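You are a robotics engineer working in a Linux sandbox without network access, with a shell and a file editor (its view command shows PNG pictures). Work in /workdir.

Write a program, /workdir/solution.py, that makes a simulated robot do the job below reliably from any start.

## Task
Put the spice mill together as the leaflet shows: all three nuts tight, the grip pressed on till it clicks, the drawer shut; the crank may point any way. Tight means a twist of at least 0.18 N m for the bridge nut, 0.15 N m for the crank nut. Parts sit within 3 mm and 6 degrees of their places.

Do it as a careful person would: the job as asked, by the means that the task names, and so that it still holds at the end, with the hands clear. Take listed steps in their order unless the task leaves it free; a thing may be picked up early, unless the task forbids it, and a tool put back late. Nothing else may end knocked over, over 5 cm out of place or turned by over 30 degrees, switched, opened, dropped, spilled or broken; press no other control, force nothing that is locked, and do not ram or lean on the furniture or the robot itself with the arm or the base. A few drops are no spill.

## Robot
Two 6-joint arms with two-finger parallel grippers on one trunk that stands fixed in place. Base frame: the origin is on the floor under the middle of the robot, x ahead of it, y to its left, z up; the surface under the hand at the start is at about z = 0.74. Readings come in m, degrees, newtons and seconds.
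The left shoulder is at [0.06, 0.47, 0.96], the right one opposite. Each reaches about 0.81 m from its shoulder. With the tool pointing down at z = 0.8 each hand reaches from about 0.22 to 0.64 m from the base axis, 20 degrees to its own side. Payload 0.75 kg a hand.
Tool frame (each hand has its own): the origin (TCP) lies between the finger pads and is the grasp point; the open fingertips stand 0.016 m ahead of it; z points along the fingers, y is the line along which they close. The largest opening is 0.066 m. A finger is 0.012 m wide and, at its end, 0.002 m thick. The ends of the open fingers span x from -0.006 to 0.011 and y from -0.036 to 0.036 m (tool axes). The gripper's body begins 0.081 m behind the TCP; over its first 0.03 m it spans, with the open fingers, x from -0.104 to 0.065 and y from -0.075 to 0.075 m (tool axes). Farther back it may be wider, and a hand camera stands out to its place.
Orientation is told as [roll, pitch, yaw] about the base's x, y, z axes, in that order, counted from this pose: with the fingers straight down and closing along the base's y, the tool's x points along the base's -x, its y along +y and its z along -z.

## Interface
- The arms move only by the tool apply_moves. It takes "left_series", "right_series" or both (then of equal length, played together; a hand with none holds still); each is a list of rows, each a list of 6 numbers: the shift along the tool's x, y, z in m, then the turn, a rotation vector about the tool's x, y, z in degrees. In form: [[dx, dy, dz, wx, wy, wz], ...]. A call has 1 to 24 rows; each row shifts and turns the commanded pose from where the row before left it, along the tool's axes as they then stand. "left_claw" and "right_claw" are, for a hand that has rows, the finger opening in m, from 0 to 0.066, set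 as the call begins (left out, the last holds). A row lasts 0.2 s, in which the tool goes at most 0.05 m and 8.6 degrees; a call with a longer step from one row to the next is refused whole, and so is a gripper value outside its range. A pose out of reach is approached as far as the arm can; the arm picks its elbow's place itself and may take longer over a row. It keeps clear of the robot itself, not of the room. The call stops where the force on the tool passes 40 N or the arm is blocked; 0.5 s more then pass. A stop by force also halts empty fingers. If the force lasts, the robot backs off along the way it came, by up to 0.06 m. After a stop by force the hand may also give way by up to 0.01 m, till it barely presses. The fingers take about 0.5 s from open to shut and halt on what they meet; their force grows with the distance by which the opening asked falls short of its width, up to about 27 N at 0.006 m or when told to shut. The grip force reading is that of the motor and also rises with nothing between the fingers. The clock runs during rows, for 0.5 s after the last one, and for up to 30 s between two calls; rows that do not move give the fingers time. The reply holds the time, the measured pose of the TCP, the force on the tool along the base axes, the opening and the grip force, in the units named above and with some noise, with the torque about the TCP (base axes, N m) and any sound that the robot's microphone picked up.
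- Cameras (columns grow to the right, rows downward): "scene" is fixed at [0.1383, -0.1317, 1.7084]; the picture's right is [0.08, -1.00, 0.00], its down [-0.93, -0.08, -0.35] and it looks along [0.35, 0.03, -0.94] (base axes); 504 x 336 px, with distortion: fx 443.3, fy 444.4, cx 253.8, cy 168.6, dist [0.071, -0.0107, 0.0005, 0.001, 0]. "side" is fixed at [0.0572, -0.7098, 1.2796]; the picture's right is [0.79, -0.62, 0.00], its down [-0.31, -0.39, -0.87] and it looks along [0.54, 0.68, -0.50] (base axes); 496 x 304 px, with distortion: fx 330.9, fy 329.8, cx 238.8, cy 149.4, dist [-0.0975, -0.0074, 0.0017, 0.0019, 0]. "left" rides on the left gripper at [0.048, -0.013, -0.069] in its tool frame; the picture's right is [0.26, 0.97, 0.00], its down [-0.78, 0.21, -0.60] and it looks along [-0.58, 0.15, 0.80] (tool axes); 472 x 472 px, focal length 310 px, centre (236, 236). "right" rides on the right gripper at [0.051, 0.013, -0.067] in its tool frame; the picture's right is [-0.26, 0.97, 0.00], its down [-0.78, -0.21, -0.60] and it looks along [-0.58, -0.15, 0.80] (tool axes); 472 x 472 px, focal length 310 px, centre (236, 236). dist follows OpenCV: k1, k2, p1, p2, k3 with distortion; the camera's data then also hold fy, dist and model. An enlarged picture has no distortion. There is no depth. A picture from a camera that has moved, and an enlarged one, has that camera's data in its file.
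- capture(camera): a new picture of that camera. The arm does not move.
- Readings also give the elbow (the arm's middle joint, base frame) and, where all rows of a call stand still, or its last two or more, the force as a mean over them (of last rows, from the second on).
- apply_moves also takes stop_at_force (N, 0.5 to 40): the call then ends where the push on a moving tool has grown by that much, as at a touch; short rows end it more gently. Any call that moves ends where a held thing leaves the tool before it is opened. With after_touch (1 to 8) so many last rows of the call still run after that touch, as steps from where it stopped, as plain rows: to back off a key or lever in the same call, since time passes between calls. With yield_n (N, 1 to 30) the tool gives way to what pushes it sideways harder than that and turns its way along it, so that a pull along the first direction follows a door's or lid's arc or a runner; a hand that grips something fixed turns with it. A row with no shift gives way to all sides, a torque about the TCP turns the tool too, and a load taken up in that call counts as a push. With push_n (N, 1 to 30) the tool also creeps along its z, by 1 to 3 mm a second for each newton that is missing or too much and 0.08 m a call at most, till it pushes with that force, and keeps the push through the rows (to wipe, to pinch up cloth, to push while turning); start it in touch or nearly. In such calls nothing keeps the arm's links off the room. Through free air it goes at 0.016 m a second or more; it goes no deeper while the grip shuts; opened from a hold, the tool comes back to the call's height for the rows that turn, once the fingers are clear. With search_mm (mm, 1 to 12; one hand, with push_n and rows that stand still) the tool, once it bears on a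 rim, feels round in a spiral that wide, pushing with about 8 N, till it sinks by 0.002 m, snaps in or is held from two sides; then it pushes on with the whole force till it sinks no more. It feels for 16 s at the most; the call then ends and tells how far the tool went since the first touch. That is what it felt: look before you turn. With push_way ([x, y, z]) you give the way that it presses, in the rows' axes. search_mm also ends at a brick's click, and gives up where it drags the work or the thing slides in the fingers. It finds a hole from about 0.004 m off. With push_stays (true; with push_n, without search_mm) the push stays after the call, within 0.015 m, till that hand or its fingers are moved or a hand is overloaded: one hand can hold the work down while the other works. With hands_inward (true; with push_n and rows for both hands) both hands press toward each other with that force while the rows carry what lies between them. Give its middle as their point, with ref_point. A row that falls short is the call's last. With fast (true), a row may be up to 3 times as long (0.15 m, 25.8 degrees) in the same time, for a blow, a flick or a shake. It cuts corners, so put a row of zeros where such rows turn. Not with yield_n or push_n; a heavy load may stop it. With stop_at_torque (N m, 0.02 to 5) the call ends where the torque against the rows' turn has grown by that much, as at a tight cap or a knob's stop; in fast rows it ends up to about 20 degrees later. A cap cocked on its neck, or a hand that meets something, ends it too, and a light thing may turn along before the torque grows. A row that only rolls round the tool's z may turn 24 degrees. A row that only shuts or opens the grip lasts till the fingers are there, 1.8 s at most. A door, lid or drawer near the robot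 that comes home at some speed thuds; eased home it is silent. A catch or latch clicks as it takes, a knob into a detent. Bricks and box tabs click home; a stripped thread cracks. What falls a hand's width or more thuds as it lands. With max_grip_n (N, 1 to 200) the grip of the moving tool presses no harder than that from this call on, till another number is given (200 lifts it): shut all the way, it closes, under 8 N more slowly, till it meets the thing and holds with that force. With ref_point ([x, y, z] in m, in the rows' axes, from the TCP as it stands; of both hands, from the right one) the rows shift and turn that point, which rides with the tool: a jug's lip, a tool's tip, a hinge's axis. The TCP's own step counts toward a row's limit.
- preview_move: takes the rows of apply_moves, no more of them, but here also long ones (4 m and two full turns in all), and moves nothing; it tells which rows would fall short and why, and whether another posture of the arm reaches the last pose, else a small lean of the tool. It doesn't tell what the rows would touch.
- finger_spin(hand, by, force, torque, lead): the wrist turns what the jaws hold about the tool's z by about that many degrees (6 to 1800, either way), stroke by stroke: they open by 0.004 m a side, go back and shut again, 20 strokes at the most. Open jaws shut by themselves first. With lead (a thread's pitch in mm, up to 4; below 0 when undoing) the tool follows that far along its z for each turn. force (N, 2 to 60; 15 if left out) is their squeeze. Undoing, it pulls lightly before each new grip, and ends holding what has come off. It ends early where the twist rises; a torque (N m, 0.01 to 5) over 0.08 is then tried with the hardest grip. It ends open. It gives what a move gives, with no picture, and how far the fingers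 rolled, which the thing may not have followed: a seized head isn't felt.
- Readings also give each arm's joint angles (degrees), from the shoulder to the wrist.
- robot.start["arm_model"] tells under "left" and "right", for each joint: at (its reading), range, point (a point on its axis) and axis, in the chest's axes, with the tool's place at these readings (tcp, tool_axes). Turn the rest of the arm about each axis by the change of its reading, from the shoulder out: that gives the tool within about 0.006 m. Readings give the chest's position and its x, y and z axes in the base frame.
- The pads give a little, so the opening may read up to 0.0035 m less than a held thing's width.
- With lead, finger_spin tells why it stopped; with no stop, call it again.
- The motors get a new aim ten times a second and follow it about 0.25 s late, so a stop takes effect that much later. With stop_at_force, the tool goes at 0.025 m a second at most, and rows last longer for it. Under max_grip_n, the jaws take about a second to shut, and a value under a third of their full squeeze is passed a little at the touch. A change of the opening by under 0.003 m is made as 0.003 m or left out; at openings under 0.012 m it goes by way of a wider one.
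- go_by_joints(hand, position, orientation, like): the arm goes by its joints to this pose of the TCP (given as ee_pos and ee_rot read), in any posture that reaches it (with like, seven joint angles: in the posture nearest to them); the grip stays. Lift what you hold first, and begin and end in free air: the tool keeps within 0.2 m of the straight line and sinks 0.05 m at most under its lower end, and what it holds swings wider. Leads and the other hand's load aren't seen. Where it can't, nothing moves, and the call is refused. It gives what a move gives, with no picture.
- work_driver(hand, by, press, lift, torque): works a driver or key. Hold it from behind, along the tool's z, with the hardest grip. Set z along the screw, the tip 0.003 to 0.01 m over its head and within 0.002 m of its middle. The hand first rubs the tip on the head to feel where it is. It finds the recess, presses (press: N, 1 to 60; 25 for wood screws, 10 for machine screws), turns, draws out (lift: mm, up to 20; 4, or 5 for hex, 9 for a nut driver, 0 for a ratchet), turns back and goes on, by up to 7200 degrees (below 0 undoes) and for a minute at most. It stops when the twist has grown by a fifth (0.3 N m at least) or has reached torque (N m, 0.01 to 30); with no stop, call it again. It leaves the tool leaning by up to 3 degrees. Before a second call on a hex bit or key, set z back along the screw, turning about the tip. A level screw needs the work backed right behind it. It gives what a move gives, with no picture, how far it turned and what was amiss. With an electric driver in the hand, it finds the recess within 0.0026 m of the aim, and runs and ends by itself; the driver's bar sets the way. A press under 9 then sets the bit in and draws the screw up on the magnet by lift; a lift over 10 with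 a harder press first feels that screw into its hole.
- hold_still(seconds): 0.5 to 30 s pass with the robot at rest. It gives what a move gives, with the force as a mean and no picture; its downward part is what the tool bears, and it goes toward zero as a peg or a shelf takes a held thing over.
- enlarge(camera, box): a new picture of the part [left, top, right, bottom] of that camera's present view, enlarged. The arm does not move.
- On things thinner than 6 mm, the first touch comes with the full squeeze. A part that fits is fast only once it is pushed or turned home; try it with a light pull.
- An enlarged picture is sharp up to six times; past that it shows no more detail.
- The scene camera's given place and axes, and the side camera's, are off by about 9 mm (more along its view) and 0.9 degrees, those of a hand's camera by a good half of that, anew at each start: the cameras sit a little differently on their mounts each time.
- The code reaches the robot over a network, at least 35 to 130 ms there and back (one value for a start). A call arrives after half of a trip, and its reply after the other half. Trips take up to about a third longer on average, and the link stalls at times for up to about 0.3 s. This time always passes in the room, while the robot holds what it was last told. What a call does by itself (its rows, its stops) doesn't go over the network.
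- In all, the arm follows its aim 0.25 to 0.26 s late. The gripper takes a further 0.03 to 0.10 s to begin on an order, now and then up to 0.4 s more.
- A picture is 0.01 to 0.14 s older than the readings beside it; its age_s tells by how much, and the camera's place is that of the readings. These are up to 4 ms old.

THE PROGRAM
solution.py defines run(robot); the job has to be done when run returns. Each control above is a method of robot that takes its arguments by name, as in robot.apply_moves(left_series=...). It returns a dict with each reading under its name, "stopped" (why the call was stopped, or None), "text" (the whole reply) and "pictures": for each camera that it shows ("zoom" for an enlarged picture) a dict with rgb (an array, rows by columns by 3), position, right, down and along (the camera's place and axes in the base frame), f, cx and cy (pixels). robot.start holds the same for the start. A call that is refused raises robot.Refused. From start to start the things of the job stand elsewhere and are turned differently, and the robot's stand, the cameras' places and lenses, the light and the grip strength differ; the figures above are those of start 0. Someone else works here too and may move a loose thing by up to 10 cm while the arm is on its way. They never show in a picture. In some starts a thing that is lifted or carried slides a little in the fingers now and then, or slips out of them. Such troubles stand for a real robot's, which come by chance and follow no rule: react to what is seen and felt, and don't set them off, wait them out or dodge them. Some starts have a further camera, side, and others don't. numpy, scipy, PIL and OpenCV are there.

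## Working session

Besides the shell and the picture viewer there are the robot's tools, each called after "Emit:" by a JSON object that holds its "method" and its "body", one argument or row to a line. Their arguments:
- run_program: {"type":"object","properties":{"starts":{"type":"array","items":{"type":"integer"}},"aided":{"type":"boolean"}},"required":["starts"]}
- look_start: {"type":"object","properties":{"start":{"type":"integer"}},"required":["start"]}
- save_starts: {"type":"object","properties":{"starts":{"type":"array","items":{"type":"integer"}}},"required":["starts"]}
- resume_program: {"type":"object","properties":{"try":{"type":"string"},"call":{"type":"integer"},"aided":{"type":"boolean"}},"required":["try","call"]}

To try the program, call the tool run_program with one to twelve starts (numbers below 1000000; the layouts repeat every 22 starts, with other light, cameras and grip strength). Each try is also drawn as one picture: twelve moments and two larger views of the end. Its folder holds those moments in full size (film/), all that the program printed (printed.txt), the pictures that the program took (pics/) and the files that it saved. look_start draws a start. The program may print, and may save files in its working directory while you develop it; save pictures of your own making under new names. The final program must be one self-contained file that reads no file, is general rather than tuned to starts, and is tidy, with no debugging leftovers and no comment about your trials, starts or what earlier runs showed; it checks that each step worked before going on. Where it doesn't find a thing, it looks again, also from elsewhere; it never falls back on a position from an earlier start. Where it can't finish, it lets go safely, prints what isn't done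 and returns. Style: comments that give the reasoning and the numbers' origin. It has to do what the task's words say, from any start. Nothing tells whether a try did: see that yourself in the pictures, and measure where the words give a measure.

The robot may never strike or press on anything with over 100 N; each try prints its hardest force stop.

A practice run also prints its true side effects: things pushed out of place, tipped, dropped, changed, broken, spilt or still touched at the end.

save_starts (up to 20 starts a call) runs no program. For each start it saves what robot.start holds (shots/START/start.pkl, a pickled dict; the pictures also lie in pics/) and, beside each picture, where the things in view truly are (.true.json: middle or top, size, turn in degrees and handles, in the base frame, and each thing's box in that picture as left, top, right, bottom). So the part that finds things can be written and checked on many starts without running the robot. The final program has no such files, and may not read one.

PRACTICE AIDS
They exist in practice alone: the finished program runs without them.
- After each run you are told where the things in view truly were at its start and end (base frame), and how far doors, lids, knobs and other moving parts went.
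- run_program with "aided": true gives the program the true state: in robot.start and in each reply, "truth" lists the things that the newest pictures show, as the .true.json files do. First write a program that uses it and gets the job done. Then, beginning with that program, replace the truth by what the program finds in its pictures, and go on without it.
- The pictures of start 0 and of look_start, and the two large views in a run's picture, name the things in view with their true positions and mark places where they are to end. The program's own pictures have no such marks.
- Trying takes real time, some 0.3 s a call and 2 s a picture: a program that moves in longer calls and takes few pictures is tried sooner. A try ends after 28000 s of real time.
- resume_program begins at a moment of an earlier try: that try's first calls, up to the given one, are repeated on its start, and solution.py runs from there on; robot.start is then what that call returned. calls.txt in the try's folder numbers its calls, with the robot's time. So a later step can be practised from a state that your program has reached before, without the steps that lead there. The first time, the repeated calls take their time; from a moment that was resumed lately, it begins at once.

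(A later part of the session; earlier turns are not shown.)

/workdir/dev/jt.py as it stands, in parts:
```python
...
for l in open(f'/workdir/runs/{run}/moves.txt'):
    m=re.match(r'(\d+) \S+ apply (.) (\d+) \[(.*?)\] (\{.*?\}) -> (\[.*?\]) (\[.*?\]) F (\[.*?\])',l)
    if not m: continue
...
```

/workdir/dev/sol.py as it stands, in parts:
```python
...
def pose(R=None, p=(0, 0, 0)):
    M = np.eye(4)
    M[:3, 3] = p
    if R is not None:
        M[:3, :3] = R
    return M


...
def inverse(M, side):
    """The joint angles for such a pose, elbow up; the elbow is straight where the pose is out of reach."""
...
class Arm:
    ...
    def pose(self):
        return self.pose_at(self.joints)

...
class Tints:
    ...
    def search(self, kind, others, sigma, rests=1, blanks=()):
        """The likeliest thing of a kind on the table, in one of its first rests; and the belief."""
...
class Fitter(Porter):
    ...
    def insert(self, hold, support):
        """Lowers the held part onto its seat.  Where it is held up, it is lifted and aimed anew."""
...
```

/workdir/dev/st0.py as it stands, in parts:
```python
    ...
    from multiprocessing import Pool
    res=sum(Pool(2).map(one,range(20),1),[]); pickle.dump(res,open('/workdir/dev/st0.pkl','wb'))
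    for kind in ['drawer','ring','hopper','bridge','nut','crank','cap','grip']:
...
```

```bash
cd /workdir && cat > dev/jq.py <<'E'
import sys,re
sys.path.insert(0,'/workdir/dev')
from sol import *
np.set_printoptions(precision=1,suppress=True,linewidth=200)
for l in open(sys.argv[1]):
    n=int(l.split()[0])
    if int(sys.argv[2])<=n<=int(sys.argv[3]):
        m=re.search(r'-> (\[.*?\]) (\[.*?\]) F (\[.*?\])',l); p,r=eval(m[1]),eval(m[2]); side={'l':'left','r':'right'}[l.split()[3]]
        M=pose(Rotation.from_euler('xyz',r,degrees=True).as_matrix()@np.diag([-1,1,-1]),np.array(p)*1e3)
        print(l[:l.index(']')+1][:90].ljust(70),M[:3,3],'q',inverse(M,side),'F',m[3],l[l.index('] w')+1:][:90].strip())
E
python dev/jq.py runs/053_start96/moves.txt 25 52; python dev/jq.py runs/053_start96/moves.txt 88 104;  python dev/jq.py runs/053_start98/moves.txt 25 50
```

```text
29 17.0 apply l 12 [-145.7 -296.6   39.3    0.7    2.4   45.6]         [ 428.8  270.1 1096.6] q [-28.5  12.5  66.6   0.1 100.5  -3.1] F [-2.8, 1.7, -1.0] w 0.0659 0.0
30 19.0 apply l 7 [ -49.2 -168.    41.6    0.2    0.4   19.9]          [ 375.5  107.2 1052.2] q [-49.1  26.2  54.3   0.3  99.9  -3.7] F [-2.6, 2.6, -1.4] w 0.0659 0.0
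31 20.8 apply l 5 [-59.   -4.9  16.8   0.3  -0.4  -0.1]                [ 411.2   65.3 1043.1] q [-49.1  49.4  14.3   0.1 116.3  -3.5] F [0.1, -0.4, 0.4] w 0.0659 0.0 {'left hand out of reach, approached as far as the arm can': 'row 4 (row 4:
32 22.0 apply l 2 [0. 0. 0. 0. 0. 0.]                                  [ 411.3   65.2 1043.3] q [-49.1  50.8  11.3   0.1 117.8  -3.5] F [-0.8, 0.8, 0.3] w 0.026 0.1
34 23.4 apply l 2 [0. 0. 0. 0. 0. 0.]                                  [ 411.2   65.4 1043.6] q [-49.1  50.2  12.6   0.1 117.2  -3.5] F [-1.2, 1.3, -0.1] w 0.0449 0.2
36 24.7 apply l 2 [0. 0. 0. 0. 0. 0.]                                  [ 411.3   65.3 1043.5] q [-49.1  50.8  11.3   0.1 117.8  -3.5] F [-0.4, 1.1, 0.4] w 0.0659 0.1
38 27.1 apply l 6 [-62.4  36.1  48.7   0.1 -24.9  -0.1]                [ 485.2   32.3 1011.1] q [-45.9  50.1  21.2   0.2  92.   -1. ] F [2.3, -2.8, 2.5] w 0.0659 0.0
39 28.6 apply l 4 [ 0.7  5.7 23.3  0.1 -8.3  0.5]                      [511.8  20.9 991.7] q [-44.8  53.   20.5  -0.2  84.9   0.8] F [2.1, -1.6, 1.6] w 0.0659 0.0
40 29.8 apply l 3 [25.1 -5.2  9.2 -0.  -3.4 -0.3]                      [511.9  20.8 991.7] q [-44.8  53.2  20.2  -0.2  85.    0.8] F [2.3, -1.8, 2.4] w 0.0659 0.0
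42 31.5 apply l 4 [ -0.5  -0.1 -42.6  -0.   -0.   -0.2]                [512.   20.8 991.7] q [-44.8  52.9  20.9  -0.2  84.6   0.8] F [0.7, -1.1, 2.4] w 0.0659 0.1
43 33.6 go_by l 1 [0. 0. 0. 0. 0. 0.]                                  [ 528.4  569.2 1180.4] q [ 11.9  30.4  20.9   0.1 116.8  -1.8] F [-1.9, -0.7, -4.1] w 0.0659 0.1
44 38.9 apply l 22 [ 181.5 -597.1   95.8   14.2  -31.4   24.7]         [255.  -16.4 938.1] q [-76.5  59.9  20.1  25.7 118.5 -65.4] F [1.4, -4.9, 1.9] w 0.0659 0.2
45 43.1 apply l 18 [-166.    44.7  111.8   29.4  -27.     4.7]         [472.5 -83.9 954.8] q [-59.   58.9  21.7  21.5  67.5 -44.2] F [-0.9, 0.7, 0.5] w 0.0659 0.1
47 46.4 apply l 8 [-32.8   8.4 -71.1  -0.1  -0.   -0.1]                [491.5 -78.9 950.8] q [-56.1  59.7  20.9  16.8  65.3 -38.3] F [-2.8, 4.3, -2.0] w 0.0659 0.1 {'stopped': 'stopped in row 8 (left hand): the arm was blocked; the commande
48 49.1 go_by l 1 [0. 0. 0. 0. 0. 0.]                                  [ 531.8  551.1 1178.2] q [  8.4  30.5  21.2   3.7 116.9  -4.2] F [-0.2, -0.4, -2.1] w 0.0659 0.0
49 52.1 apply l 9 [ -12.9 -255.9   56.5    2.7  -10.3   24.1]          [ 517.   272.5 1129.1] q [-26.   37.1  19.8   7.4 117.9 -20.2] F [-1.4, 0.9, -2.4] w 0.0659 0.1 {'stopped': 'stopped in row 9 (left hand): the arm was blocked; the commande
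50 52.9 apply l 1 [ 0.  0.  0. -0.  0.  0.]                            [ 516.1  272.8 1131.6] q [-26.   36.5  20.4   7.3 117.6 -20.2] F [2.0, -1.5, 2.9] w 0.0659 0.1
51 55.6 go_by l 1 [0. 0. 0. 0. 0. 0.]                                  [ 303.2  558.4 1126.3] q [ 20.  -19.2  97.   -0.  100.    0.2] F [2.4, 0.6, 1.2] w 0.0659 0.1
52 56.8 apply l 3 [ 2.1  0.1 -4.  -0.  -0.9 -0.2]                      [ 301.6  557.9 1128.1] q [ 19.8 -19.7  97.1   0.2 100.1  -0.5] F [1.1, 0.8, 1.1] w 0.0659 0.0
88 76.4 apply l 2 [0. 0. 0. 0. 0. 0.]                                  [ 411.7   63.  1038.3] q [-49.2  51.4  11.3   0.1 117.4  -3.8] F [-0.2, 0.5, -0.2] w 0.0659 0.0
90 78.8 apply l 6 [-61.7  36.9  43.    0.1 -25.1   0. ]                [ 492.4   31.1 1009.4] q [-45.3  50.6  20.8  -0.3  90.6  -0. ] F [2.1, -2.1, 3.1] w 0.0659 0.0
91 80.2 apply l 4 [ 6.   1.6 19.7 -0.3 -7.   0. ]                      [504.8  21.7 993.6] q [-45.2  52.8  20.3  -0.2  86.6   0.2] F [2.6, -2.5, 1.7] w 0.0659 0.1
92 81.4 apply l 3 [20.6 -0.7 13.4 -0.1 -4.7 -0.1]                      [504.9  21.7 993.6] q [-45.2  52.4  20.9  -0.2  86.2   0.2] F [1.5, -2.4, 1.4] w 0.0659 0.0
94 83.2 apply l 4 [  0.4  -0.1 -40.6   0.   -0.   -0.2]                [505.1  21.6 993.6] q [-45.2  52.7  20.5  -0.2  86.4   0.2] F [1.7, -2.6, 1.6] w 0.0659 0.1
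95 85.3 go_by l 1 [0. 0. 0. 0. 0. 0.]                                  [ 525.3  574.2 1184. ] q [ 12.5  29.5  21.8   0.2 116.3  -2.2] F [-2.4, -0.9, -3.4] w 0.0659 0.0
96 90.4 apply l 22 [ 187.  -603.3   98.    14.8  -31.    25.8]         [248.8 -18.6 937. ] q [-77.1  59.8  20.4  25.2 118.4 -65.9] F [1.6, -3.9, 1.1] w 0.0659 0.1
97 94.7 apply l 18 [-170.6   48.3  114.    29.1  -27.2    4.5]         [487.6 -90.7 961.1] q [-57.3  59.   21.6  18.7  62.4 -41.1] F [0.0, 1.3, -0.7] w 0.0659 0.1
99 97.5 apply l 7 [-33.1   2.4 -65.1  -0.1  -0.   -0.2]                [484.1 -93.6 954.5] q [-57.6  60.1  20.5  18.5  63.  -40.8] F [-1.8, 3.5, -1.9] w 0.0659 0.1 {'stopped': 'stopped in row 7 (left hand): the arm was blocked; the commande
100 100.2 go_by l 1 [0. 0. 0. 0. 0. 0.]                                [ 532.4  531.6 1183.2] q [  6.6  30.   21.    2.1 117.   -7. ] F [-0.3, -1.2, -1.4] w 0.0659 0.0
101 103.8 apply l 12 [   6.1 -360.5   83.9    4.7  -14.4   35.6]       [ 450.3  139.2 1081.3] q [-43.9  42.3  20.5  10.4 117.5 -26. ] F [1.7, -2.2, 2.4] w 0.0659 0.1 {'stopped': 'stopped in row 12 (left hand): the arm was blocked; the command
102 104.6 apply l 1 [ 0.  0. -0. -0.  0. -0.]                          [ 450.3  139.2 1081.4] q [-43.9  42.3  20.4  10.4 117.6 -26. ] F [1.7, -1.2, 2.1] w 0.0659 0.1
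103 107.3 go_by l 1 [0. 0. 0. 0. 0. 0.]                                [ 303.   558.2 1126.7] q [ 19.8 -19.1  96.9   0.2 100.3  -0.3] F [2.7, 1.2, 1.7] w 0.0659 0.1
104 108.6 apply l 3 [ 1.8  0.2 -3.6  0.2 -1.1  0.1]                    [ 300.9  558.  1129.2] q [ 20.2 -19.9  97.1  -0.1 100.    0.2] F [2.0, 0.7, 1.3] w 0.0659 0.0
27 16.1 apply l 12 [-144.6 -282.9   39.2    0.5    2.2   44.2]         [ 431.8  286.9 1093.9] q [-26.3  11.4  68.6   0.1  99.7  -2.3] F [-1.8, 1.4, -1.4] w 0.0659 0.1
28 18.1 apply l 7 [ -53.8 -161.2   38.9    0.1    0.2   19.2]          [ 392.6  121.4 1053.2] q [-46.5  26.4  53.8   0.5 100.   -3. ] F [-3.2, 2.5, -1.7] w 0.0659 0.0
29 19.7 apply l 5 [-62.4  -2.6  26.5   0.5  -0.2  -0.3]                [ 435.7   75.5 1025.7] q [-46.4  51.5  13.8   0.  114.7  -3.2] F [-1.2, 1.1, 0.7] w 0.0659 0.0
30 20.9 apply l 2 [0. 0. 0. 0. 0. 0.]                                  [ 436.3   74.9 1025. ] q [-46.4  52.8  11.3   0.  115.7  -3.2] F [-0.2, -0.4, 0.5] w 0.026 0.1
32 22.1 apply l 2 [0. 0. 0. 0. 0. 0.]                                  [ 436.4   75.6 1026.5] q [-46.3  51.9  12.7   0.  115.1  -3.1] F [-1.1, -0.1, 0.2] w 0.045 0.1
34 23.6 apply l 2 [0. 0. 0. 0. 0. 0.]                                  [ 436.6   75.3 1026.7] q [-46.4  52.6  11.3   0.  115.7  -3.1] F [-1.3, 0.9, 0.5] w 0.0659 0.1
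36 25.8 apply l 7 [-54.8  30.1  44.8  -0.  -32.6   0.2]                [506.9  40.  985.6] q [-43.9  54.3  18.1   0.   91.5  -0.8] F [9.2, -9.0, 5.8] w 0.0659 0.1
37 27.4 apply l 3 [ 14.7   7.6   6.8  -0.2 -16.8   0.1]                [517.2  38.5 983. ] q [-43.3  54.8  17.9   0.   89.1  -0.3] F [8.5, -9.6, 5.9] w 0.0659 0.0
39 29.2 apply l 5 [  2.9  -0.  -48.6   0.   -0.   -0.4]                [524.9  46.9 983. ] q [-42.1  54.7  18.   -0.5  89.    0.9] F [7.3, -7.5, 2.6] w 0.0659 0.2
40 31.6 go_by l 1 [0. 0. 0. 0. 0. 0.]                                  [ 525.1  576.8 1179.5] q [ 12.8  30.1  21.5   0.3 116.9  -2. ] F [-0.6, 0.5, -2.7] w 0.0659 0.0
41 36.6 apply l 22 [ 193.1 -606.6   78.3   13.2  -33.1   23.5]         [245.8 -17.3 928.4] q [-78.1  62.3  18.2  28.1 120.2 -66.2] F [3.9, -13.7, 3.9] w 0.0659 0.0
42 41.0 apply l 19 [-176.6   37.1  112.9   30.2  -25.7    2.1]         [482.2 -90.3 940.5] q [-58.7  62.6  18.   22.2  65.9 -45. ] F [6.4, -10.5, 1.8] w 0.0659 0.1
44 44.1 apply l 9 [-41.9   8.3 -83.2  -0.3   0.1  -0.6]                [481.2 -85.6 940.6] q [-58.   62.2  17.9  20.   67.5 -42.7] F [5.3, -7.8, 3.1] w 0.0659 0.2 {'stopped': 'stopped in row 9 (left hand): the arm was blocked; the commande
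45 46.7 go_by l 1 [0. 0. 0. 0. 0. 0.]                                  [ 304.2  559.  1126.7] q [ 19.9 -19.1  96.9   0.1  99.9   0.1] F [2.2, 0.2, 0.9] w 0.0659 0.0
46 50.1 apply l 14 [-195.  -331.6   53.1   -1.4  -22.4   38.1]         [ 500.   253.3 1073.7] q [-31.8  13.8  72.   14.1  76.9 -13.5] F [-2.2, 1.7, -0.9] w 0.0659 0.1
47 52.3 apply l 8 [ -46.1 -218.4   23.4    6.8  -13.2   16.5]          [ 456.8   38.6 1030.4] q [-53.5  28.8  60.1  20.   65.7 -18.9] F [-2.3, 2.6, -0.9] w 0.0659 0.1
48 53.4 apply l 2 [ 8.3 -3.4  9.9  0.5  0.1 -0.1]                      [ 456.5   37.5 1018.1] q [-53.5  28.8  62.3  20.1  63.3 -19.3] F [1.9, -1.9, 0.8] w 0.0659 0.0
50 55.3 apply l 5 [-20.6  34.9   8.5   9.5   6.  -14.7]                [ 491.4   54.7 1023.7] q [-45.1  33.4  51.5   3.7  70.1 -19.1] F [-2.6, 3.0, -2.0] w 0.0659 0.1
```

```bash
cd /workdir && cat src/80_steps.py
```

```text
# ---------------------------------------------------------------------------------------------------------------
# Work at the mill: fitting a part into its place and turning nuts
# ---------------------------------------------------------------------------------------------------------------

class Way:
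    """How a part goes down onto its seat, by its heights above that.

    It comes in at rise, can catch at the entries, and is lowered to depth; it may stay slack higher than that.
    Where it catches, it is moved about by up to feel.
    """

    def __init__(self, rise, entries, depth, slack=3.0, feel=4.0):
        self.rise, self.entries, self.depth, self.slack, self.feel = rise, entries, depth, slack, feel


SPINDLE_STEP = 36       # how far above its seat the bridge meets the flat step under the spindle's thread
WAYS = {
    'spindle': Way(33, (11,), 1.5, feel=0),     # its pivot meets the recess's floor; moved about, it would only swing
    'ring': Way(112, (16,), 9),                 # the fingertips near the top plate; it slides down the rest
    'hopper': Way(96, (10,), 1.5, feel=0),      # it goes over the ring; held by its thin wall, it would swing too
    'bridge': Way(61, (55.5, SPINDLE_STEP, 22), 1.5),       # the spindle's tip, its step, the studs
    'nut': Way(16, (8,), 2, 8, 2.5),            # a nut comes to rest on its thread, just under the entry
    'crank': Way(27, (19.5,), 1.5),
    'cap': Way(16, (7.5,), 1.5, 8, 2.5),
    'grip': Way(24, (15.5,), 0, 5, 0),          # feeling about would only drag the crank along
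}
THREADED = 'nut', 'cap'
PITCH, THREAD = 1.0, 6.1        # of all three nuts, and how far they go from taking the thread to their seats
FIRST_TURN = 32


class Fitter(Porter):
    def see_against_mill(self, arm, thing, sigma, tilts=(), **options):
        """Where the mill is by this arm's reckoning here and now, and a fit of a part on it in the same picture."""
        view = arm.look()
        mill = self.see_mill(arm, view=view)
        mill = np.eye(4) if mill is None else mill
        if thing is self.mill:
            return mill, None
        others = [(t.shape, t.pose if arm.held and t is arm.held[0] else mill @ t.pose)
                  for t in self.things if t.shape and t is not thing]
        turns = {'cap': (-20, 0, 20), 'crank': (-8, -4, 0, 4, 8)}.get(thing.kind, (0,))
        guesses = [mill @ turn(2, a) @ thing.pose for a in turns]
        guesses += [mill @ shift(*thing.pose[:3, 3] + (0, 0, tilt / 2)) @ turn(2, a) @ turn(1, tilt) @ turn(2, -a)
                    @ pose(thing.pose[:3, :3]) for tilt in tilts for a in range(0, 360, 30)]
        return mill, locate(view, thing.shape, mill @ thing.pose, sigma, others=others, guesses=guesses, **options)

    def see_fitted(self, arm, thing, sigma, **options):
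        """A fit of a part on the mill, free of the arm's errors."""
        mill, found = self.see_against_mill(arm, thing, sigma, **options)
        found.pose = inv(mill) @ found.pose
        return found

    def align(self, arm, support):
        """Notes how far the mill, or a part on it, is seen off its place by this arm's reckoning here and now."""
        sigma = (0.4, 0.4, 0.4, 0.6, 0.6, 0.1) if support.kind == 'spindle' else (1.5, 1.5, 0.7, 0.3, 0.3, 2.5)
        self.seen, found = self.see_against_mill(arm, support, sigma, reach=4 if support.kind == 'spindle' else 10)
        if found and found.score > 0.3:
            self.seen = found.pose @ inv(support.pose)

    def insert(self, hold, support):
        """Lowers the held part onto its seat.  Where it is held up, it is lifted and aimed anew."""
        arm, thing = hold.arm, hold.arm.held[0]
        way, self.seen = WAYS[thing.kind], np.eye(4)

        def tool(height):
            return self.seen @ shift(z=height) @ hold.pose @ inv(arm.held[1])

        def followed(goal):
            """Whether the part went down with the hand, rather than turning or sliding in the fingers."""
            self.see_held(arm)
            off = gap(self.seen @ shift(z=goal) @ hold.pose, arm.pose @ arm.held[1])
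            print('  FOLLOWED', off)  # dbg
            return off[2] < way.slack + 2 and norm(off[:2]) < 6 and norm(off[3:5]) < 7

        def pass_entry(entry, goal):
            self.lower(arm, tool(entry + 9), step=10)
            for attempt in range(6 if way.feel else 10):
                self.align(arm, support)
                self.see_held(arm)
                if arm.margin(tool(goal)) < -7:         # it has turned too far in the fingers
                    break
                # The pictures' error comes back at each look, so later attempts aim a little beside.
                self.seen = shift(*apply(turn(2, 137 * attempt), (0.75 * max(attempt - 1, 0) ** 0.5, 0, 0))) @ self.seen
                self.lower(arm, tool(entry + 4), step=3, feel=0)
                if (arm.pose - tool(entry))[2, 3] > -1:
                    arm.settle(tool(entry + 2.5), 0.5, 3, np.inf, 6)
                free, axis = entry - goal - 2, self.seen if thing.kind == 'bridge' else None
                if thing.kind == 'bridge' and abs(goal + self.lower(arm, tool(goal), free, 3, 0) - SPINDLE_STEP) < 3:
                    self.sweep(arm, tool(goal))
                left = self.lower(arm, tool(goal), free, 3, way.feel, axis)
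                print('  LEFT', thing.kind, entry, round(left, 1), gap(tool(goal), arm.pose))  # dbg
                if left < way.slack and (self.take_thread(arm) if thing.kind in THREADED else followed(goal)):
                    return True
                self.lift(arm, max((tool(entry + 10) - arm.pose)[2, 3], 8))
                if arm.margin(tool(goal)) > -7:
                    arm.line(arm.leant(shift(z=max((arm.pose - tool(0))[2, 3], entry + 6)) @ tool(0)), 5)

        self.travel(arm, self.raised(arm, tool(way.rise), 22))
        try:
            arm.line(tool(way.rise + 10), 6)
            if all(pass_entry(e, way.depth if e == way.entries[-1] else e - 5) for e in way.entries):
                return
            self.lift(arm, (tool(way.rise + 10) - arm.pose)[2, 3])
        except Trouble as trouble:
            # What slips out here may well have dropped into its place.
            arm.jaws(hold.grasp.opening)
            self.withdraw(arm)
            seat = shift(z=THREAD * (thing.kind in THREADED)) @ hold.pose
            raise Trouble(str(trouble), None if self.see_seated(arm, thing, seat) > 0.5 else thing) from None
        raise Trouble(f'the {thing.kind} did not go into its place')

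    def sweep(self, arm, P):
        """Works the bridge over the spindle's step, on which it rests, and comes back to above a pose.

        The loose spindle just leans along, by up to 15 mm.  Only beyond that does the bridge slide, first till
        the thread nestles against the hole's wall, and on the way back from there across the hole's middle.
        """
        start = arm.pose
        across = turn(2, heading(start[:3, 3] - arm.shoulder))[:3, 1]       # this way the hand keeps its height
        for way in (across, -across, across):
            for _ in range(16):
                gone = (arm.pose - start)[:3, 3]
                if gone[2] < -4 or gone @ way > 20 or (gone @ way > 12 and arm.force @ way < -4.5):
                    break
                arm.line(shift(*6 * way - (0, 0, 2 * (arm.force[2] < 4))) @ arm.pose, 2.5)
                print('    sweep', gap(start, arm.pose), arm.force)  # dbg
        arm.ease()
        arm.settle(P, 1.5, np.inf, np.inf)

    def take_thread(self, arm):
        """Gives the held nut its first turn, and tells whether it has taken the thread."""
        start, (nut, held) = arm.pose, arm.held
        axis = shift(*(start @ held)[:3, 3])
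        arm.follow([axis @ turn(2, -a) @ inv(axis) @ start for a in np.linspace(0, FIRST_TURN, 9)[1:]])
        drift = (arm.pose @ held - axis)[:3, 3]
        print('    first turn', drift, arm.force)  # dbg
        # A pull on the cap would only lift the spindle; a cap that is beside the thread wanders or sinks.
        return self.caught(arm) if nut.kind == 'nut' else norm(drift[:2]) < 2.5 and drift[2] > -3.5

    def caught(self, arm):
        """Whether the held part is fast, so that a light pull doesn't lift it."""
        start, pulled = arm.pose, 0
        while arm.force[2] > -6 and pulled < 60:
            arm.line(shift(z=10) @ arm.pose, 5)
            pulled += 10
            print('    pull', gap(start, arm.pose), arm.force)  # dbg
            if (arm.pose - start)[2, 3] > 4.5:
                return False
        arm.line(shift(z=-pulled) @ arm.pose, 8)
        return True

    def see_seated(self, arm, thing, seat):
        """Looks whether a part is on its seat; one that is clearly seen off it stays loose.  Gives the fit's score."""
        thing.pose = seat
        spin = {'crank': 5, 'bridge': 3, 'cap': 20}.get(thing.kind, 0.1)
        found = self.see_fitted(arm, thing, (1, 1, 3, 2, 2, spin))
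        if found.score < 0.5:
            found = self.see_fitted(arm, thing, (6, 6, 6, 12, 12, spin), tilts=(7, 14, 21), reach=10, keep=6)
        if found.score < 0.5:
            found = self.see_fitted(arm, thing, (20, 20, 10, 12, 12, 3 * spin), reach=45)
        off = gap(seat, found.pose)
        print('  SEATED', thing.kind, round(found.score, 2), found.count, off)  # dbg
        thing.loose = found.score > 0.5 and (norm(off[:3]) > 3.5 or norm(off[3:5]) > 7)
        if thing.loose:
            thing.pose = found.pose
        return found.score

    def release(self, hold, seat):
        """Lets go of a part on the mill, and checks that it sits."""
        arm, thing = hold.arm, hold.arm.held[0]
        self.let_go(arm, min(hold.grasp.opening, hold.grasp.width + 10))
        self.see_seated(arm, thing, seat)
        if thing.loose:
            raise Trouble(f'the {thing.kind} sits askew')

    def stroke(self, hold, torque, fast, press):
        """Shuts the fingers on a nut and turns it down.  Gives the angle, and whether the twist rose to torque."""
        arm, axis = hold.arm, self.seen @ hold.pose
        start = arm.pose
        angles = np.linspace(0, hold.stroke, int(hold.stroke / (15 if fast else 7.5)) + 2)[1:]
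        # Three rows stand still while the fingers shut.
        arm.follow([start] * 3 + [axis @ turn(2, -a) @ shift(z=-press) @ inv(axis) @ start for a in angles], 0,
                   fast=fast, stop_at_torque=torque)
        print('    stroke', gap(start, arm.pose)[5].round(), arm.force, arm.torque, round(arm.width, 1))  # dbg
        if arm.width < hold.grasp.width - 8:
            return 0.0, False
        return -gap(start, arm.pose)[5], 'torque' in (arm.reply['stopped'] or '')

    def swing_back(self, hold, height):
        """Opens the fingers and takes them back to where a stroke begins, on a nut at a height above its seat."""
        arm, axis = hold.arm, self.seen @ hold.pose
        arm.ease()

        def tool(angle, lift):
            return axis @ turn(2, angle) @ shift(z=height + lift) @ hold.grasp.pose @ SHALLOW

        angle = wrap(heading((inv(axis) @ arm.pose)[:2, 1])) - 90
        # The shoulder's friction can let the hand sag by 15 mm on the way, so it goes back that much higher.
        path = [tool(a, 14) for a in np.linspace(angle, 0, int(-angle / 15) + 2)]
        arm.follow([arm.pose] * 3 + path + [tool(0, lift) for lift in (8, 3, 0)], hold.grasp.opening, fast=True)
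        for _ in range(3):
            arm.settle(tool(0, 0), 2.5, 3, 3)
            if norm(gap(arm.pose, tool(0, 0))[:2]) < 6:
                break
            # An arm that was strained springs aside as it lets go, and a finger may then come down beside the nut.
            self.lift(arm, 18)
            arm.line(tool(0, 18), 6)

    def screw(self, hold, nut, torque=None, press=0):
        """Turns a nut down stroke by stroke, till the twist reaches torque; without one, to just above its seat."""
        arm, seat = hold.arm, pose(None, hold.pose[:3, 3])
        height, stops, low = (nut.pose - seat)[2, 3], 0, 0
        for n in range(int(2.5 * THREAD / PITCH * 360 / hold.stroke) + 10):
            # Weak fingers slip before the twist is reached; then it comes down, but not under the task's figure.
            asked = max((torque or 0) - max(low - 1200, 0) / 4000, 0.16)
            angle, stopped = self.stroke(hold, asked, low == 0, press)
            height -= PITCH * angle / 360
            self.swing_back(hold, max(height, 0))
            nut.pose = shift(z=max(height, 0)) @ seat
            if n % 4 == 0 or stopped or angle == 0:
                found = self.see_fitted(arm, nut, (0.7, 0.7, 2, 0.5, 0.5, 20 if nut.kind == 'cap' else 0.1))
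                print('  HEIGHT', nut.kind, n, round(height, 2), round(found.score, 2), gap(seat, found.pose)[:3], stopped, round(angle), low)  # dbg
                # Counting turns is the finer measure; the picture tells when the nut hasn't followed the fingers.
                if found.score > 0.5 and abs((found.pose - seat)[2, 3] - 1 - height) > 3:
                    height = (found.pose - seat)[2, 3] - 1
                elif found.score <= 0.5 and angle == 0:
                    raise Trouble(f'the {nut.kind} fell off its thread', nut)
            low += angle * (height < 1)
            stops = (stops + 1) * stopped
            if height < 3 and (stops >= 2 if torque else stopped or height < 0.8):
                nut.pose = seat
                return self.withdraw(arm)
            if stops > 3:
                break
        raise Trouble(f'the {nut.kind} did not go down')

    def start_nut(self, hold, support):
        """Sets the held nut on its thread, where it stays from then on."""
        nut = hold.arm.held[0]
        self.insert(hold, support)
        nut.pose, nut.loose, hold.arm.held = shift(z=THREAD - PITCH * FIRST_TURN / 360) @ hold.pose, False, None
        self.swing_back(hold, THREAD)
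        return nut

    def reach_nut(self, nut, seat, arms):
        """Brings open fingers to a nut that is on its thread; gives the hold for turning it."""
        room = self.room(nut)
        hold = min((hold_for_turning(seat, arm, grasp, room) for arm in arms for grasp in grasps_for(nut.kind)),
                   key=lambda h: h.cost + h.grasp.cost)
        if hold.cost == np.inf:
            raise Trouble(f'no hand can turn the {nut.kind}')
        P = shift(z=(nut.pose - seat)[2, 3]) @ hold.pose @ hold.grasp.pose @ SHALLOW
        self.travel(hold.arm, shift(z=24) @ P, hold.grasp.opening)
        self.align(hold.arm, self.mill)
        self.lower(hold.arm, self.seen @ P, step=6)
        hold.arm.settle(self.seen @ P, 2, 2, 2)
        return hold

    def teamwork(self, M):
        """With the crank at a pose: a hold that steadies it and leaves the other hand most room to turn the cap.

        The open fingers stand astride the crank's end, which keeps it from turning but leaves it free to rise.
        """
        fixed = [t for t in self.things if t.kind not in ('crank', 'cap')]
        best = Hold(np.inf, None, None, M)
        for holder in self.arms:
            for tilt in (76, 68, 60, 52, 45):
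                grasp = pinch((62, 0, 3), 180, tilt, 14, spare=12)
                P = M @ grasp.pose
                hold = easiest(holder, grasp, Room(fixed), grasp.opening, [(M, [P, shift(z=35) @ P])])
                if hold.cost + 0.4 < best.cost:
                    room = Room([*fixed, Thing('crank', M), Thing('hand', P)])
                    hold.cost += min(hold_for_turning(CAP_SEAT, self.other(holder), g, room).cost + g.cost
                                     for g in grasps_for('cap'))
                    best = min(best, hold, key=lambda h: h.cost)
        return best

    def find_crank(self, crank):
        """Finds which way the crank points, for a touch is enough to turn it."""
        # Seen from the scene camera, the crank stands out over the mat beyond the mill.
        corners = level(oblong(-90, 90, -90, 90), CRANK_SEAT[2, 3])
        corners -= (corners - self.scene[:3, 3]) * corners[:, 2:] / (corners[:, 2:] - self.scene[2, 3])
        view, others = self.overview(corners[:, :2]), self.scenery(crank)
        guess = max((CRANK_SEAT @ turn(2, a) for a in range(0, 360, 4)),
                    key=lambda M: view.slide(crank.shape, M, 5, others)[0])
        found = locate(view, crank.shape, guess, (2, 2, 2, 1, 3, 4), others=others)
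        print('  CRANK', round(found.score, 2), to_vector(found.pose))  # dbg
        if found.score > 0.35:
            crank.pose = CRANK_SEAT @ turn(2, heading(found.pose[:2, 0]))

    def steady(self, crank, hold):
        """Puts a hand astride the crank and brings it to the hold's heading.  The hand stays, in the other's way."""
        arm = hold.arm
        self.travel(arm, shift(z=45) @ crank.pose @ hold.grasp.pose, 40)
        arm.line(shift(z=32) @ crank.pose @ hold.grasp.pose, 6)
        crank.pose = crank.pose @ SAGGING
        found = self.see_fitted(arm, crank, (2, 2, 2, 1, 3, 5))
        print('  CRANK', round(found.score, 2), to_vector(found.pose))  # dbg
        crank.pose = CRANK_SEAT @ turn(2, heading((found if found.score > 0.4 else crank).pose[:2, 0]))
        self.lower(arm, crank.pose @ hold.grasp.pose, step=8)
        arm.jaws(hold.grasp.opening)
        arm.settle(hold.pose @ hold.grasp.pose, 2, 3, 3)
        crank.pose = hold.pose
        self.things.append(Thing('hand', arm.pose))

    def push(self, arm, P, step=5.0):
        """Moves the hand toward the mill's back, to a pose or till something holds it.  Gives the way left."""
        lag = 0.0
        while True:
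            start = arm.pose
            way = gap(start, P)
            left = way[0]
            print('    push', gap(P, arm.pose), round(lag, 1), arm.force)  # dbg
            if left < 1 or lag > 14:
                arm.line(shift(-lag) @ start, 6)
                return left
            way *= 1 if lag < 7 else 0
            way[0] = min(step, left + 0.5)
            # Raising the hand would first wind up the shoulder's friction, and then lift it too far.
            way[2] = 0 if arm.bearing else min(way[2], 0)
            arm.line(arm.leant(moved(start, way)), step / 2.5)
            lag = max(lag + way[0] - (arm.pose - start)[0, 3], 0)
```

```bash
cd /workdir && grep -n -B14 -A8 "did not get to" runs/053_start106/printed.txt | cut -c1-200; grep -E '====|Trying|PLAN|CARRY|SHOVE' runs/053_start106/printed.txt | cut -c1-170;  grep -E '====|Trying|PLAN|CARRY|SHOVE|LEFT br' runs/053_start98/printed.txt | cut -c1-170
```

```text
55-width 56.9 [ 0.05 -0.25  0.6   0.1  -0.11  0.29]
56-   see 161 drawer 0.82 n518 d [-0.49 -0.09  0.56 -0.01  0.09  0.03]
57-   see 161 drawer 0.83 n518 d [-0.49 -0.09  0.56 -0.01  0.09  0.04]
58-   see 164 drawer 0.82 n518 d [ 0.04  0.08 -0.01 -0.02  0.    0.05]
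59-   see 164 drawer 0.82 n518 d [ 0.04  0.07 -0.01 -0.02 -0.    0.05]
60-    sink [-0.51 -1.45 15.06 -0.02  0.02  0.2 ] 0 [-1.5  1.4 -0.1]
61-    sink [-0.53 -1.76 11.95 -0.08  0.1   0.1 ] 0 [-0.6  1.8 -0.4]
62-    sink [ 0.13 -2.89 10.19 -0.51 -0.11  0.11] 0 [ 1.2 -0.4  0.1]
63-    sink [-0.   -0.76  5.67 -0.32 -0.32 -0.31] 0 [ 0.3 -1.1  1.1]
64-    sink [-0.95  1.75  1.28  0.4   0.13 -0.4 ] 0 [-0.3  1.2  1.6]
65-    sink [ 0.05  0.45  0.99  0.25  0.01 -0.06] 1.5 [-3.   5.6  5.4]
66-   see 179 drawer 0.89 n501 d [-2.43  1.07  0.2  -0.31  0.27 -0.57]
67-   see 181 drawer 0.85 n500 d [ 0.19  0.33  0.26 -0.23  0.35  0.04]
68-before [-2.41 -3.92 -5.59 -0.74  0.65 -0.04]
69:Trying to put the drawer in: the hand did not get to the drawer.
70-survey drawer 0.88 [-144.93   53.46   32.    164.83   72.33   -0.  ]
71-inspect drawer 0.79 [-143.71   53.19    0.      0.      0.     47.35]
72-PLAN drawer right 0.1 0.9 [-22.5    0.    25.79] 30 [-52.   0.   9.   0.   3.   0.]
73-   see 219 drawer 0.91 n475 d [ 0.25 -0.98  0.1  -0.39  0.14 -0.12]
74-   see 221 drawer 0.87 n520 d [ 0.    0.11  0.29 -0.38  0.1   0.05]
75-before [-0.19 -1.04 -2.07 -0.19  0.11  0.06]
76-width 56.9 [-1.41  0.17 -2.07 -0.02  0.31 -0.19]
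77-   see 239 drawer 0.77 n488 d [-0.41  1.31  0.83  0.25  0.35 -0.15]
==== STEP 0 find the mill and its parts call 0 t 0
==== STEP 1 put the drawer in call 101 t 96.4
CARRY grip left 0.3 0.0 [   7.79    0.     26.5    -0.   -120.     -0.  ] [-232.02  -13.82    7.74  -39.15  -67.8   -50.83]
PLAN drawer left 0.3 0.5 [-21.08   0.    26.46] 20 [-181.92   81.78    0.      0.      0.     40.  ] right 0.2 0.9 [-22.5    0.    25.79] 30 [-52.   0.   9.   0.   3.   0
CARRY drawer left 0.3 0.5 [-21.08   0.    26.46   0.   160.     0.  ] [-181.92   81.78    0.      0.      0.     40.  ]
Trying to put the drawer in: the hand did not get to the drawer.
PLAN drawer right 0.1 0.9 [-22.5    0.    25.79] 30 [-52.   0.   9.   0.   3.   0.]
==== STEP 2 shut the drawer call 278 t 311.6
==== STEP 3 stand the spindle in the body call 305 t 342.9
PLAN spindle left 0.5 0.8 [-6.36  0.   56.36] 45 [  0.    0.   59.5   0.    0.  -30. ]
==== STEP 4 put the ring burr on call 413 t 459.7
PLAN ring left 0.6 1.8 [-7.09  0.   26.54] 52 [  0.   0.  67.   0.   0. -70.]
==== STEP 5 put the hopper on call 461 t 519.2
PLAN hopper left 0.9 1.1 [ -6.16 -33.51  36.65] 40 [  0.    0.   75.5   0.    0.  -70. ]
==== STEP 6 put the bridge on call 518 t 585.5
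PLAN bridge right 0.1 0.2 [-1.56  0.   20.86] 10 [-115. -275.    0.    0.    0.   60.] right 1.9 2.1 [-29.09   0.    17.54] 52 [  0.    0.  109.5   0.    0.   90. ]
CARRY bridge right 0.1 0.2 [ -1.56   0.    20.86   0.   170.     0.  ] [-115. -275.    0.    0.    0.   60.]
==== STEP 7 run the first bridge nut down call 620 t 700.8
PLAN nut right 0.5 0.0 [-3.08  0.   19.46] 20 [-165.   25.    0.    0.    0.   50.] left 0.6 2.4 [-6.36  0.   17.36] 45 [  0.    48.   122.     0.     0.     2.22]
CARRY nut right 0.5 0.0 [ -3.08   0.    19.46   0.   160.     0.  ] [-165.   25.    0.    0.    0.   50.]
==== STEP 8 tighten the second bridge nut call 803 t 1028.8
PLAN nut right 0.6 1.9 [-5.54  0.   18.09] 38 [  0.   -48.   122.     0.     0.    85.24]
==== STEP 9 tighten the first bridge nut call 938 t 1305.7
==== STEP 10 put the crank on call 965 t 1353.8
PLAN crank right 0.3 0.0 [-3.08  0.   18.96] 20 [-232.     70.56    0.      0.      0.     60.  ] left 0.6 0.9 [ 6.36 -0.   16.86] 45 [  0.   0. 144.   0.   0. 135.]
CARRY crank right 0.3 0.0 [ -3.08   0.    18.96   0.   160.     0.  ] [-232.     70.56    0.      0.      0.     60.  ]
==== STEP 11 tighten the crank nut call 1138 t 1583.2
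PLAN cap right 0.7 4.5 [-6.36  0.   17.36] 45 [  0.     0.   156.     0.     0.    76.39]
==== STEP 12 press the grip on call 1515 t 2161.9
PLAN grip left 0.0 0.5 [ 7.37  0.   27.66] 55 [-32.22  62.14 153.7    0.     0.   107.41]
==== STEP 0 find the mill and its parts call 0 t 0
==== STEP 1 put the drawer in call 99 t 119.2
CARRY ring right 0.0 0.0 [ -3.08   0.    29.46   0.   160.     0.  ] [-240.   50.    0.    0.    0.   60.]
PLAN drawer left 0.4 0.4 [-21.08   0.    26.46] 20 [-154.45   25.      0.      0.      0.      0.  ] right 0.4 0.8 [-22.5    0.    25.79] 30 [-52.   0.   9.   0.   3.   0
CARRY drawer left 0.4 0.4 [-21.08   0.    26.46   0.   160.     0.  ] [-154.45   25.      0.      0.      0.      0.  ]
==== STEP 2 shut the drawer call 227 t 286.2
==== STEP 3 stand the spindle in the body call 254 t 318.9
SHOVE bridge right 0.1 [  83.43 -280.39   21.5   -20.69  153.77    4.59] [-16.97  16.97   0.  ] [  72.04 -202.22    0.      0.      0.     76.9 ]
PLAN spindle left 0.5 0.8 [-6.36  0.   56.36] 45 [  0.    0.   59.5   0.    0.  -30. ]
==== STEP 4 put the ring burr on call 326 t 419.5
PLAN ring right 0.6 1.3 [-6.36  0.   27.36] 45 [ 0.  0. 67.  0.  0. 70.]
Trying to put the ring burr on: the ring slipped out of the fingers.
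PLAN ring right 0.5 1.3 [-6.36  0.   27.36] 45 [ 0.  0. 67.  0.  0. 70.]
==== STEP 5 put the hopper on call 421 t 543.7
PLAN hopper left 1.0 1.0 [ -6.16 -33.51  36.65] 40 [  0.    0.   75.5   0.    0.  -70. ]
==== STEP 6 put the bridge on call 477 t 616.1
PLAN bridge right 1.5 1.2 [-46.36   0.    18.36] 45 [  0.    0.  109.5   0.    0.   90. ]
  LEFT bridge 55.5 0.6 [-0.45  0.38  0.57 -0.29  0.96  0.38]
  LEFT bridge 36 -1.6 [-1.22  1.1  -1.6   0.02  0.41  0.09]
Trying to put the bridge on: the bridge did not go into its place.
PLAN bridge right 0.0 0.2 [-3.08  0.   20.46] 20 [ -15. -325.    0.    0.    0.   40.] right 1.8 2.3 [-15.09   0.    17.54] 52 [  0.    0.  109.5   0.    0.   90. ]
CARRY bridge right 0.0 0.2 [ -3.08   0.    20.46   0.   160.     0.  ] [ -15. -325.    0.    0.    0.   40.]
Trying to put the bridge on: the bridge slipped out of the fingers.
PLAN bridge right 1.6 2.3 [-15.09   0.    17.54] 52 [  0.    0.  109.5   0.    0.   90. ]
  LEFT bridge 55.5 -10.1 [  0.63  -0.5  -10.11  -0.3    0.51   0.44]
  LEFT bridge 36 -0.4 [-1.33  0.69 -0.35 -0.06  0.21  0.14]
  LEFT bridge 22 -0.4 [ 0.26  0.83 -0.45  0.01  0.53  0.65]
==== STEP 7 run the first bridge nut down call 687 t 872.5
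PLAN nut left 0.6 2.3 [-6.36  0.   17.36] 45 [  0.    48.   122.     0.     0.     1.86]
==== STEP 8 tighten the second bridge nut call 815 t 1125.5
PLAN nut right 0.5 1.8 [-5.54  0.   18.09] 38 [  0.   -48.   122.     0.     0.    85.25]
==== STEP 9 tighten the first bridge nut call 930 t 1371.5
==== STEP 10 put the crank on call 979 t 1462.3
PLAN crank right 0.7 1.7 [ 5.54 -0.   17.59] 38 [   0.    0.  144.   -0.   -0. -120.]
==== STEP 11 tighten the crank nut call 1023 t 1524.1
PLAN cap right 0.6 0.1 [-3.08  0.   19.46] 20 [-165.   25.    0.    0.    0.   60.] left 1.8 3.2 [-7.09  0.   16.54] 52 [  0.     0.   156.     0.     0.   -13.05]
CARRY cap right 0.6 0.1 [ -3.08   0.    19.46   0.   160.     0.  ] [-165.   25.    0.    0.    0.   60.]
==== STEP 12 press the grip on call 1310 t 2032.0
PLAN grip right 0.0 0.0 [-5.79  0.   29.39] 40 [-53.34 -45.33 153.7    0.     0.    40.36]
```

```bash
cd /workdir && cat src/10_shapes.py | sed -n 1,139p
```

```text
# ---------------------------------------------------------------------------------------------------------------
# Shapes.  The sizes were measured by fitting these models to close pictures from several sides.
# ---------------------------------------------------------------------------------------------------------------

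def circle(r, n=40, centre=(0, 0)):
    a = np.arange(n) * 2 * np.pi / n
    return np.c_[centre[0] + r * np.cos(a), centre[1] + r * np.sin(a)]


def oblong(x0, x1, y0, y1, r=0, n=4):
    """A rectangle with corners of radius r."""
    if r == 0:
        return np.array([[x1, y1], [x0, y1], [x0, y0], [x1, y0]], float)
    centres = ((x1 - r, y1 - r), (x0 + r, y1 - r), (x0 + r, y0 + r), (x1 - r, y0 + r))
    arcs = [np.radians(90 * k + np.linspace(0, 90, n + 1)) for k in range(4)]
    return np.vstack([np.c_[x + r * np.cos(a), y + r * np.sin(a)] for (x, y), a in zip(centres, arcs)])


def star(outer, inner, n=48):
    """An outline with six lobes."""
    a = np.arange(n) * 2 * np.pi / n
    r = (outer + inner) / 2 + (outer - inner) / 2 * np.cos(6 * a)
    return np.c_[r * np.cos(a), r * np.sin(a)]


def level(outline, z):
    return np.c_[outline, np.full(len(outline), z)]


def prism(outline, z0, z1):
    middle = np.tile(outline.mean(0), (len(outline), 1))
    return np.array([level(middle, z0), level(outline, z0), level(outline, z1), level(middle, z1)])


def lathe(profile, n=40, centre=(0, 0)):
    return np.array([level(circle(r, n, centre), z) for r, z in profile])


class Shape:
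    """A surface of lofts (stacks of outlines), with rims: further outlines that are seen from above."""

    def __init__(self, lofts, rims=()):
        points, quads, edges, sides = [], [], [], []
        n_points = n_quads = 0
        for loft in lofts:
            k, n, _ = loft.shape
            i = n_points + np.arange(k * n).reshape(k, n)
            j = np.roll(i, -1, 1)
            face = n_quads + np.arange((k - 1) * n).reshape(k - 1, n)
            points.append(loft.reshape(-1, 3))
            quads.append(np.stack([i[:-1], j[:-1], j[1:], i[1:]], -1).reshape(-1, 4))
            edges += [np.stack(pair, -1).reshape(-1, 2) for pair in ((i[1:-1], j[1:-1]), (i[:-1], i[1:]))]
            sides += [np.stack(pair, -1).reshape(-1, 2)
                      for pair in ((face[:-1], face[1:]), (np.roll(face, 1, 1), face))]
            n_points += k * n
            n_quads += face.size
        quads = np.vstack(quads)
        corner = np.vstack(points)[quads]
        normal = np.cross(corner[:, 2] - corner[:, 0], corner[:, 3] - corner[:, 1])
        normal /= norm(normal, axis=1)[:, None] + 1e-12
        normals = [normal[np.vstack(sides)]]
        # A bend of over 50 degrees shows as a line even where both of its faces are seen.
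        sharp = [(normals[0][:, 0] * normals[0][:, 1]).sum(1) < 0.65]
        for rim in rims:
            i = n_points + np.arange(len(rim))
            points.append(rim)
            edges.append(np.c_[i, np.roll(i, -1)])
            normals.append(np.tile([0, 0, 1.0], (len(rim), 2, 1)))
            sharp.append(np.ones(len(rim), bool))
            n_points += len(rim)
        self.points, self.edges = np.vstack(points), np.vstack(edges)
        self.normals, self.sharp = np.vstack(normals), np.concatenate(sharp)
        self.triangles = np.vstack([quads[:, [0, 1, 2]], quads[:, [0, 2, 3]]])
        self.middle = (self.points.min(0) + self.points.max(0)) / 2
        self.radius = norm(self.points - self.middle, axis=1).max()


PORCH, TOP, STUD_Y, STUD_TIP, RECESS = 7.5, 74, 48, 130, 58     # heights on the mill, and its studs
PIN = 70        # from the crank's hub to its pin


def mill_shape(porch=True):
    lofts = [prism(oblong(-48, 48, -60, 60, 6), 58, TOP), prism(oblong(-42, 42, -46, 46), 42, 58),
             prism(oblong(-42, 42, 30, 46), PORCH, 42), prism(oblong(-42, 42, -46, -30), PORCH, 42)]
    if porch:
        lofts.append(prism(oblong(-84, 56, -66, 66, 6), 0, PORCH))
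    rims = [level(circle(21.5), TOP)]
    for side in (-1, 1):
        stud = (0, side * STUD_Y)
        lofts.append(prism(circle(6.1, 6, stud), TOP, TOP + 4.2))
        lofts.append(lathe([(3, TOP + 4.2), (3, STUD_TIP - 1), (2.1, STUD_TIP), (0, STUD_TIP)], 24, stud))
        rims.append(level(circle(3.5, 24, (-72, side * 56.2)), PORCH + 0.5))
    return Shape(lofts, rims)


def drawer_shape():
    """The origin is under the middle of the box; the knob is toward -x."""
    outer, inner = oblong(-30.3, 34.1, -29, 29), oblong(-30.3, 30.1, -25, 25)
    box = np.array([level(outer * 0, 0), level(outer, 0), level(outer, 30.3), level(inner, 30.3), level(inner, 4.5),
                    level(inner * 0, 4.5)])
    knob = lathe([(4.5, 0), (4.5, 7.9), (6.1, 8.2), (8.6, 10.5), (8.6, 15.6), (6, 19.2), (0, 19.2)], 24)
    return Shape([box, prism(oblong(-36, -30.3, -29, 29), 0, 32), apply(shift(-36, 0, 16.9) @ turn(1, -90), knob)])


def finger_shapes(grow=0.0):
    """Both fingers when shut, in the tool's frame: wedges that taper to the tip."""
    g = grow
    tip = np.array([[5.6 + g, -g], [5.6 + g, 0.2 + g], [-4.8 - g, 0.2 + g], [-4.8 - g, -g]])
    root = np.array([[15.3 + g, 5 - g if g else 24.7], [15.3 + g, 24.8 + g], [-22.8 - g, 14 + g], [-22.8 - g, 5 - g]])
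    loft = np.array([level(root, -35), level(tip, 16 + g), level(np.tile(tip.mean(0), (4, 1)), 16 + g)])
    return Shape([loft]), Shape([(loft * [1, -1, 1])[:, ::-1]])


HOPPER_PROFILE = [(27, 0), (26.7, 5), (24.9, 10), (26.7, 13), (28.4, 16), (30.4, 20), (31.7, 24), (33.1, 28), (34, 34)]

# A part's origin is at the foot of its axis as it stands in the mill; the spindle's is under its cone.
SHAPES = {
    'mill': mill_shape(),
    'block': Shape([prism(oblong(-35, 35, -35, 35, 6), 0, 18)]),
    'drawer': drawer_shape(),
    'spindle': Shape([lathe([(0, -11), (3.5, -11), (3.5, 0), (13.1, 0), (13.1, 2.1), (5, 20.2), (5, 86.2),
                             (2.9, 86.2), (2.9, 105.3), (2.5, 105.7), (0, 105.7)], 32)]),
    'ring': Shape([lathe([(15, 0), (19.8, 0), (21, 1.5), (21, 26), (16.8, 26), (14, 8), (15, 0)])]),
    'hopper': Shape([lathe([(21.5, 10), (21.5, 0), *HOPPER_PROFILE, (31.4, 34), (26, 20), (21.5, 10)], 48)]),
    'bridge': Shape([prism(oblong(-60, 60, -12, 12, 11, 6), 0, 14)],
                    [level(circle(r, 24, (x, 0)), 14) for r, x in ((3.7, -STUD_Y), (5.5, 0), (3.7, STUD_Y))]),
    'nut': Shape([lathe([(0, 0), (6.5, 0), (6.5, 5.5), (12.2, 5.5), (12.9, 6.4), (12.9, 14.7), (12.2, 16), (0, 16)])],
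                 [level(circle(3.85, 24), 16)]),
    'crank': Shape([prism(circle(11), 0, 11.7), prism(oblong(8, 79, -7, 7, 6.9, 6), 0, 9.7),
                    lathe([(3.5, 9.7), (3.5, 24), (2.3, 25.2), (0, 25.2)], 24, (PIN, 0))],
                   [level(circle(3.3, 24), 11.7)]),
    'cap': Shape([prism(circle(7), 0, 4), np.array([level(star(*r), z) for r, z in (
        ((0, 0), 4), ((13.07, 11.2), 4), ((13.07, 11.2), 15), ((10.06, 8.63), 18), ((0, 0), 18))])]),
    'grip': Shape([lathe([(0, 0), (8, 0), (8.5, 6), (12.5, 17), (13.5, 22), (13, 27), (10, 31), (5, 33),
                          (0, 33)], 32)]),
    'leaflet': Shape([prism(oblong(0, 1, -210, 210), 9, 309)]),
}
TOWER = mill_shape(porch=False)
FINGERS, FINGER_MASKS = finger_shapes(), finger_shapes(0.8)
```

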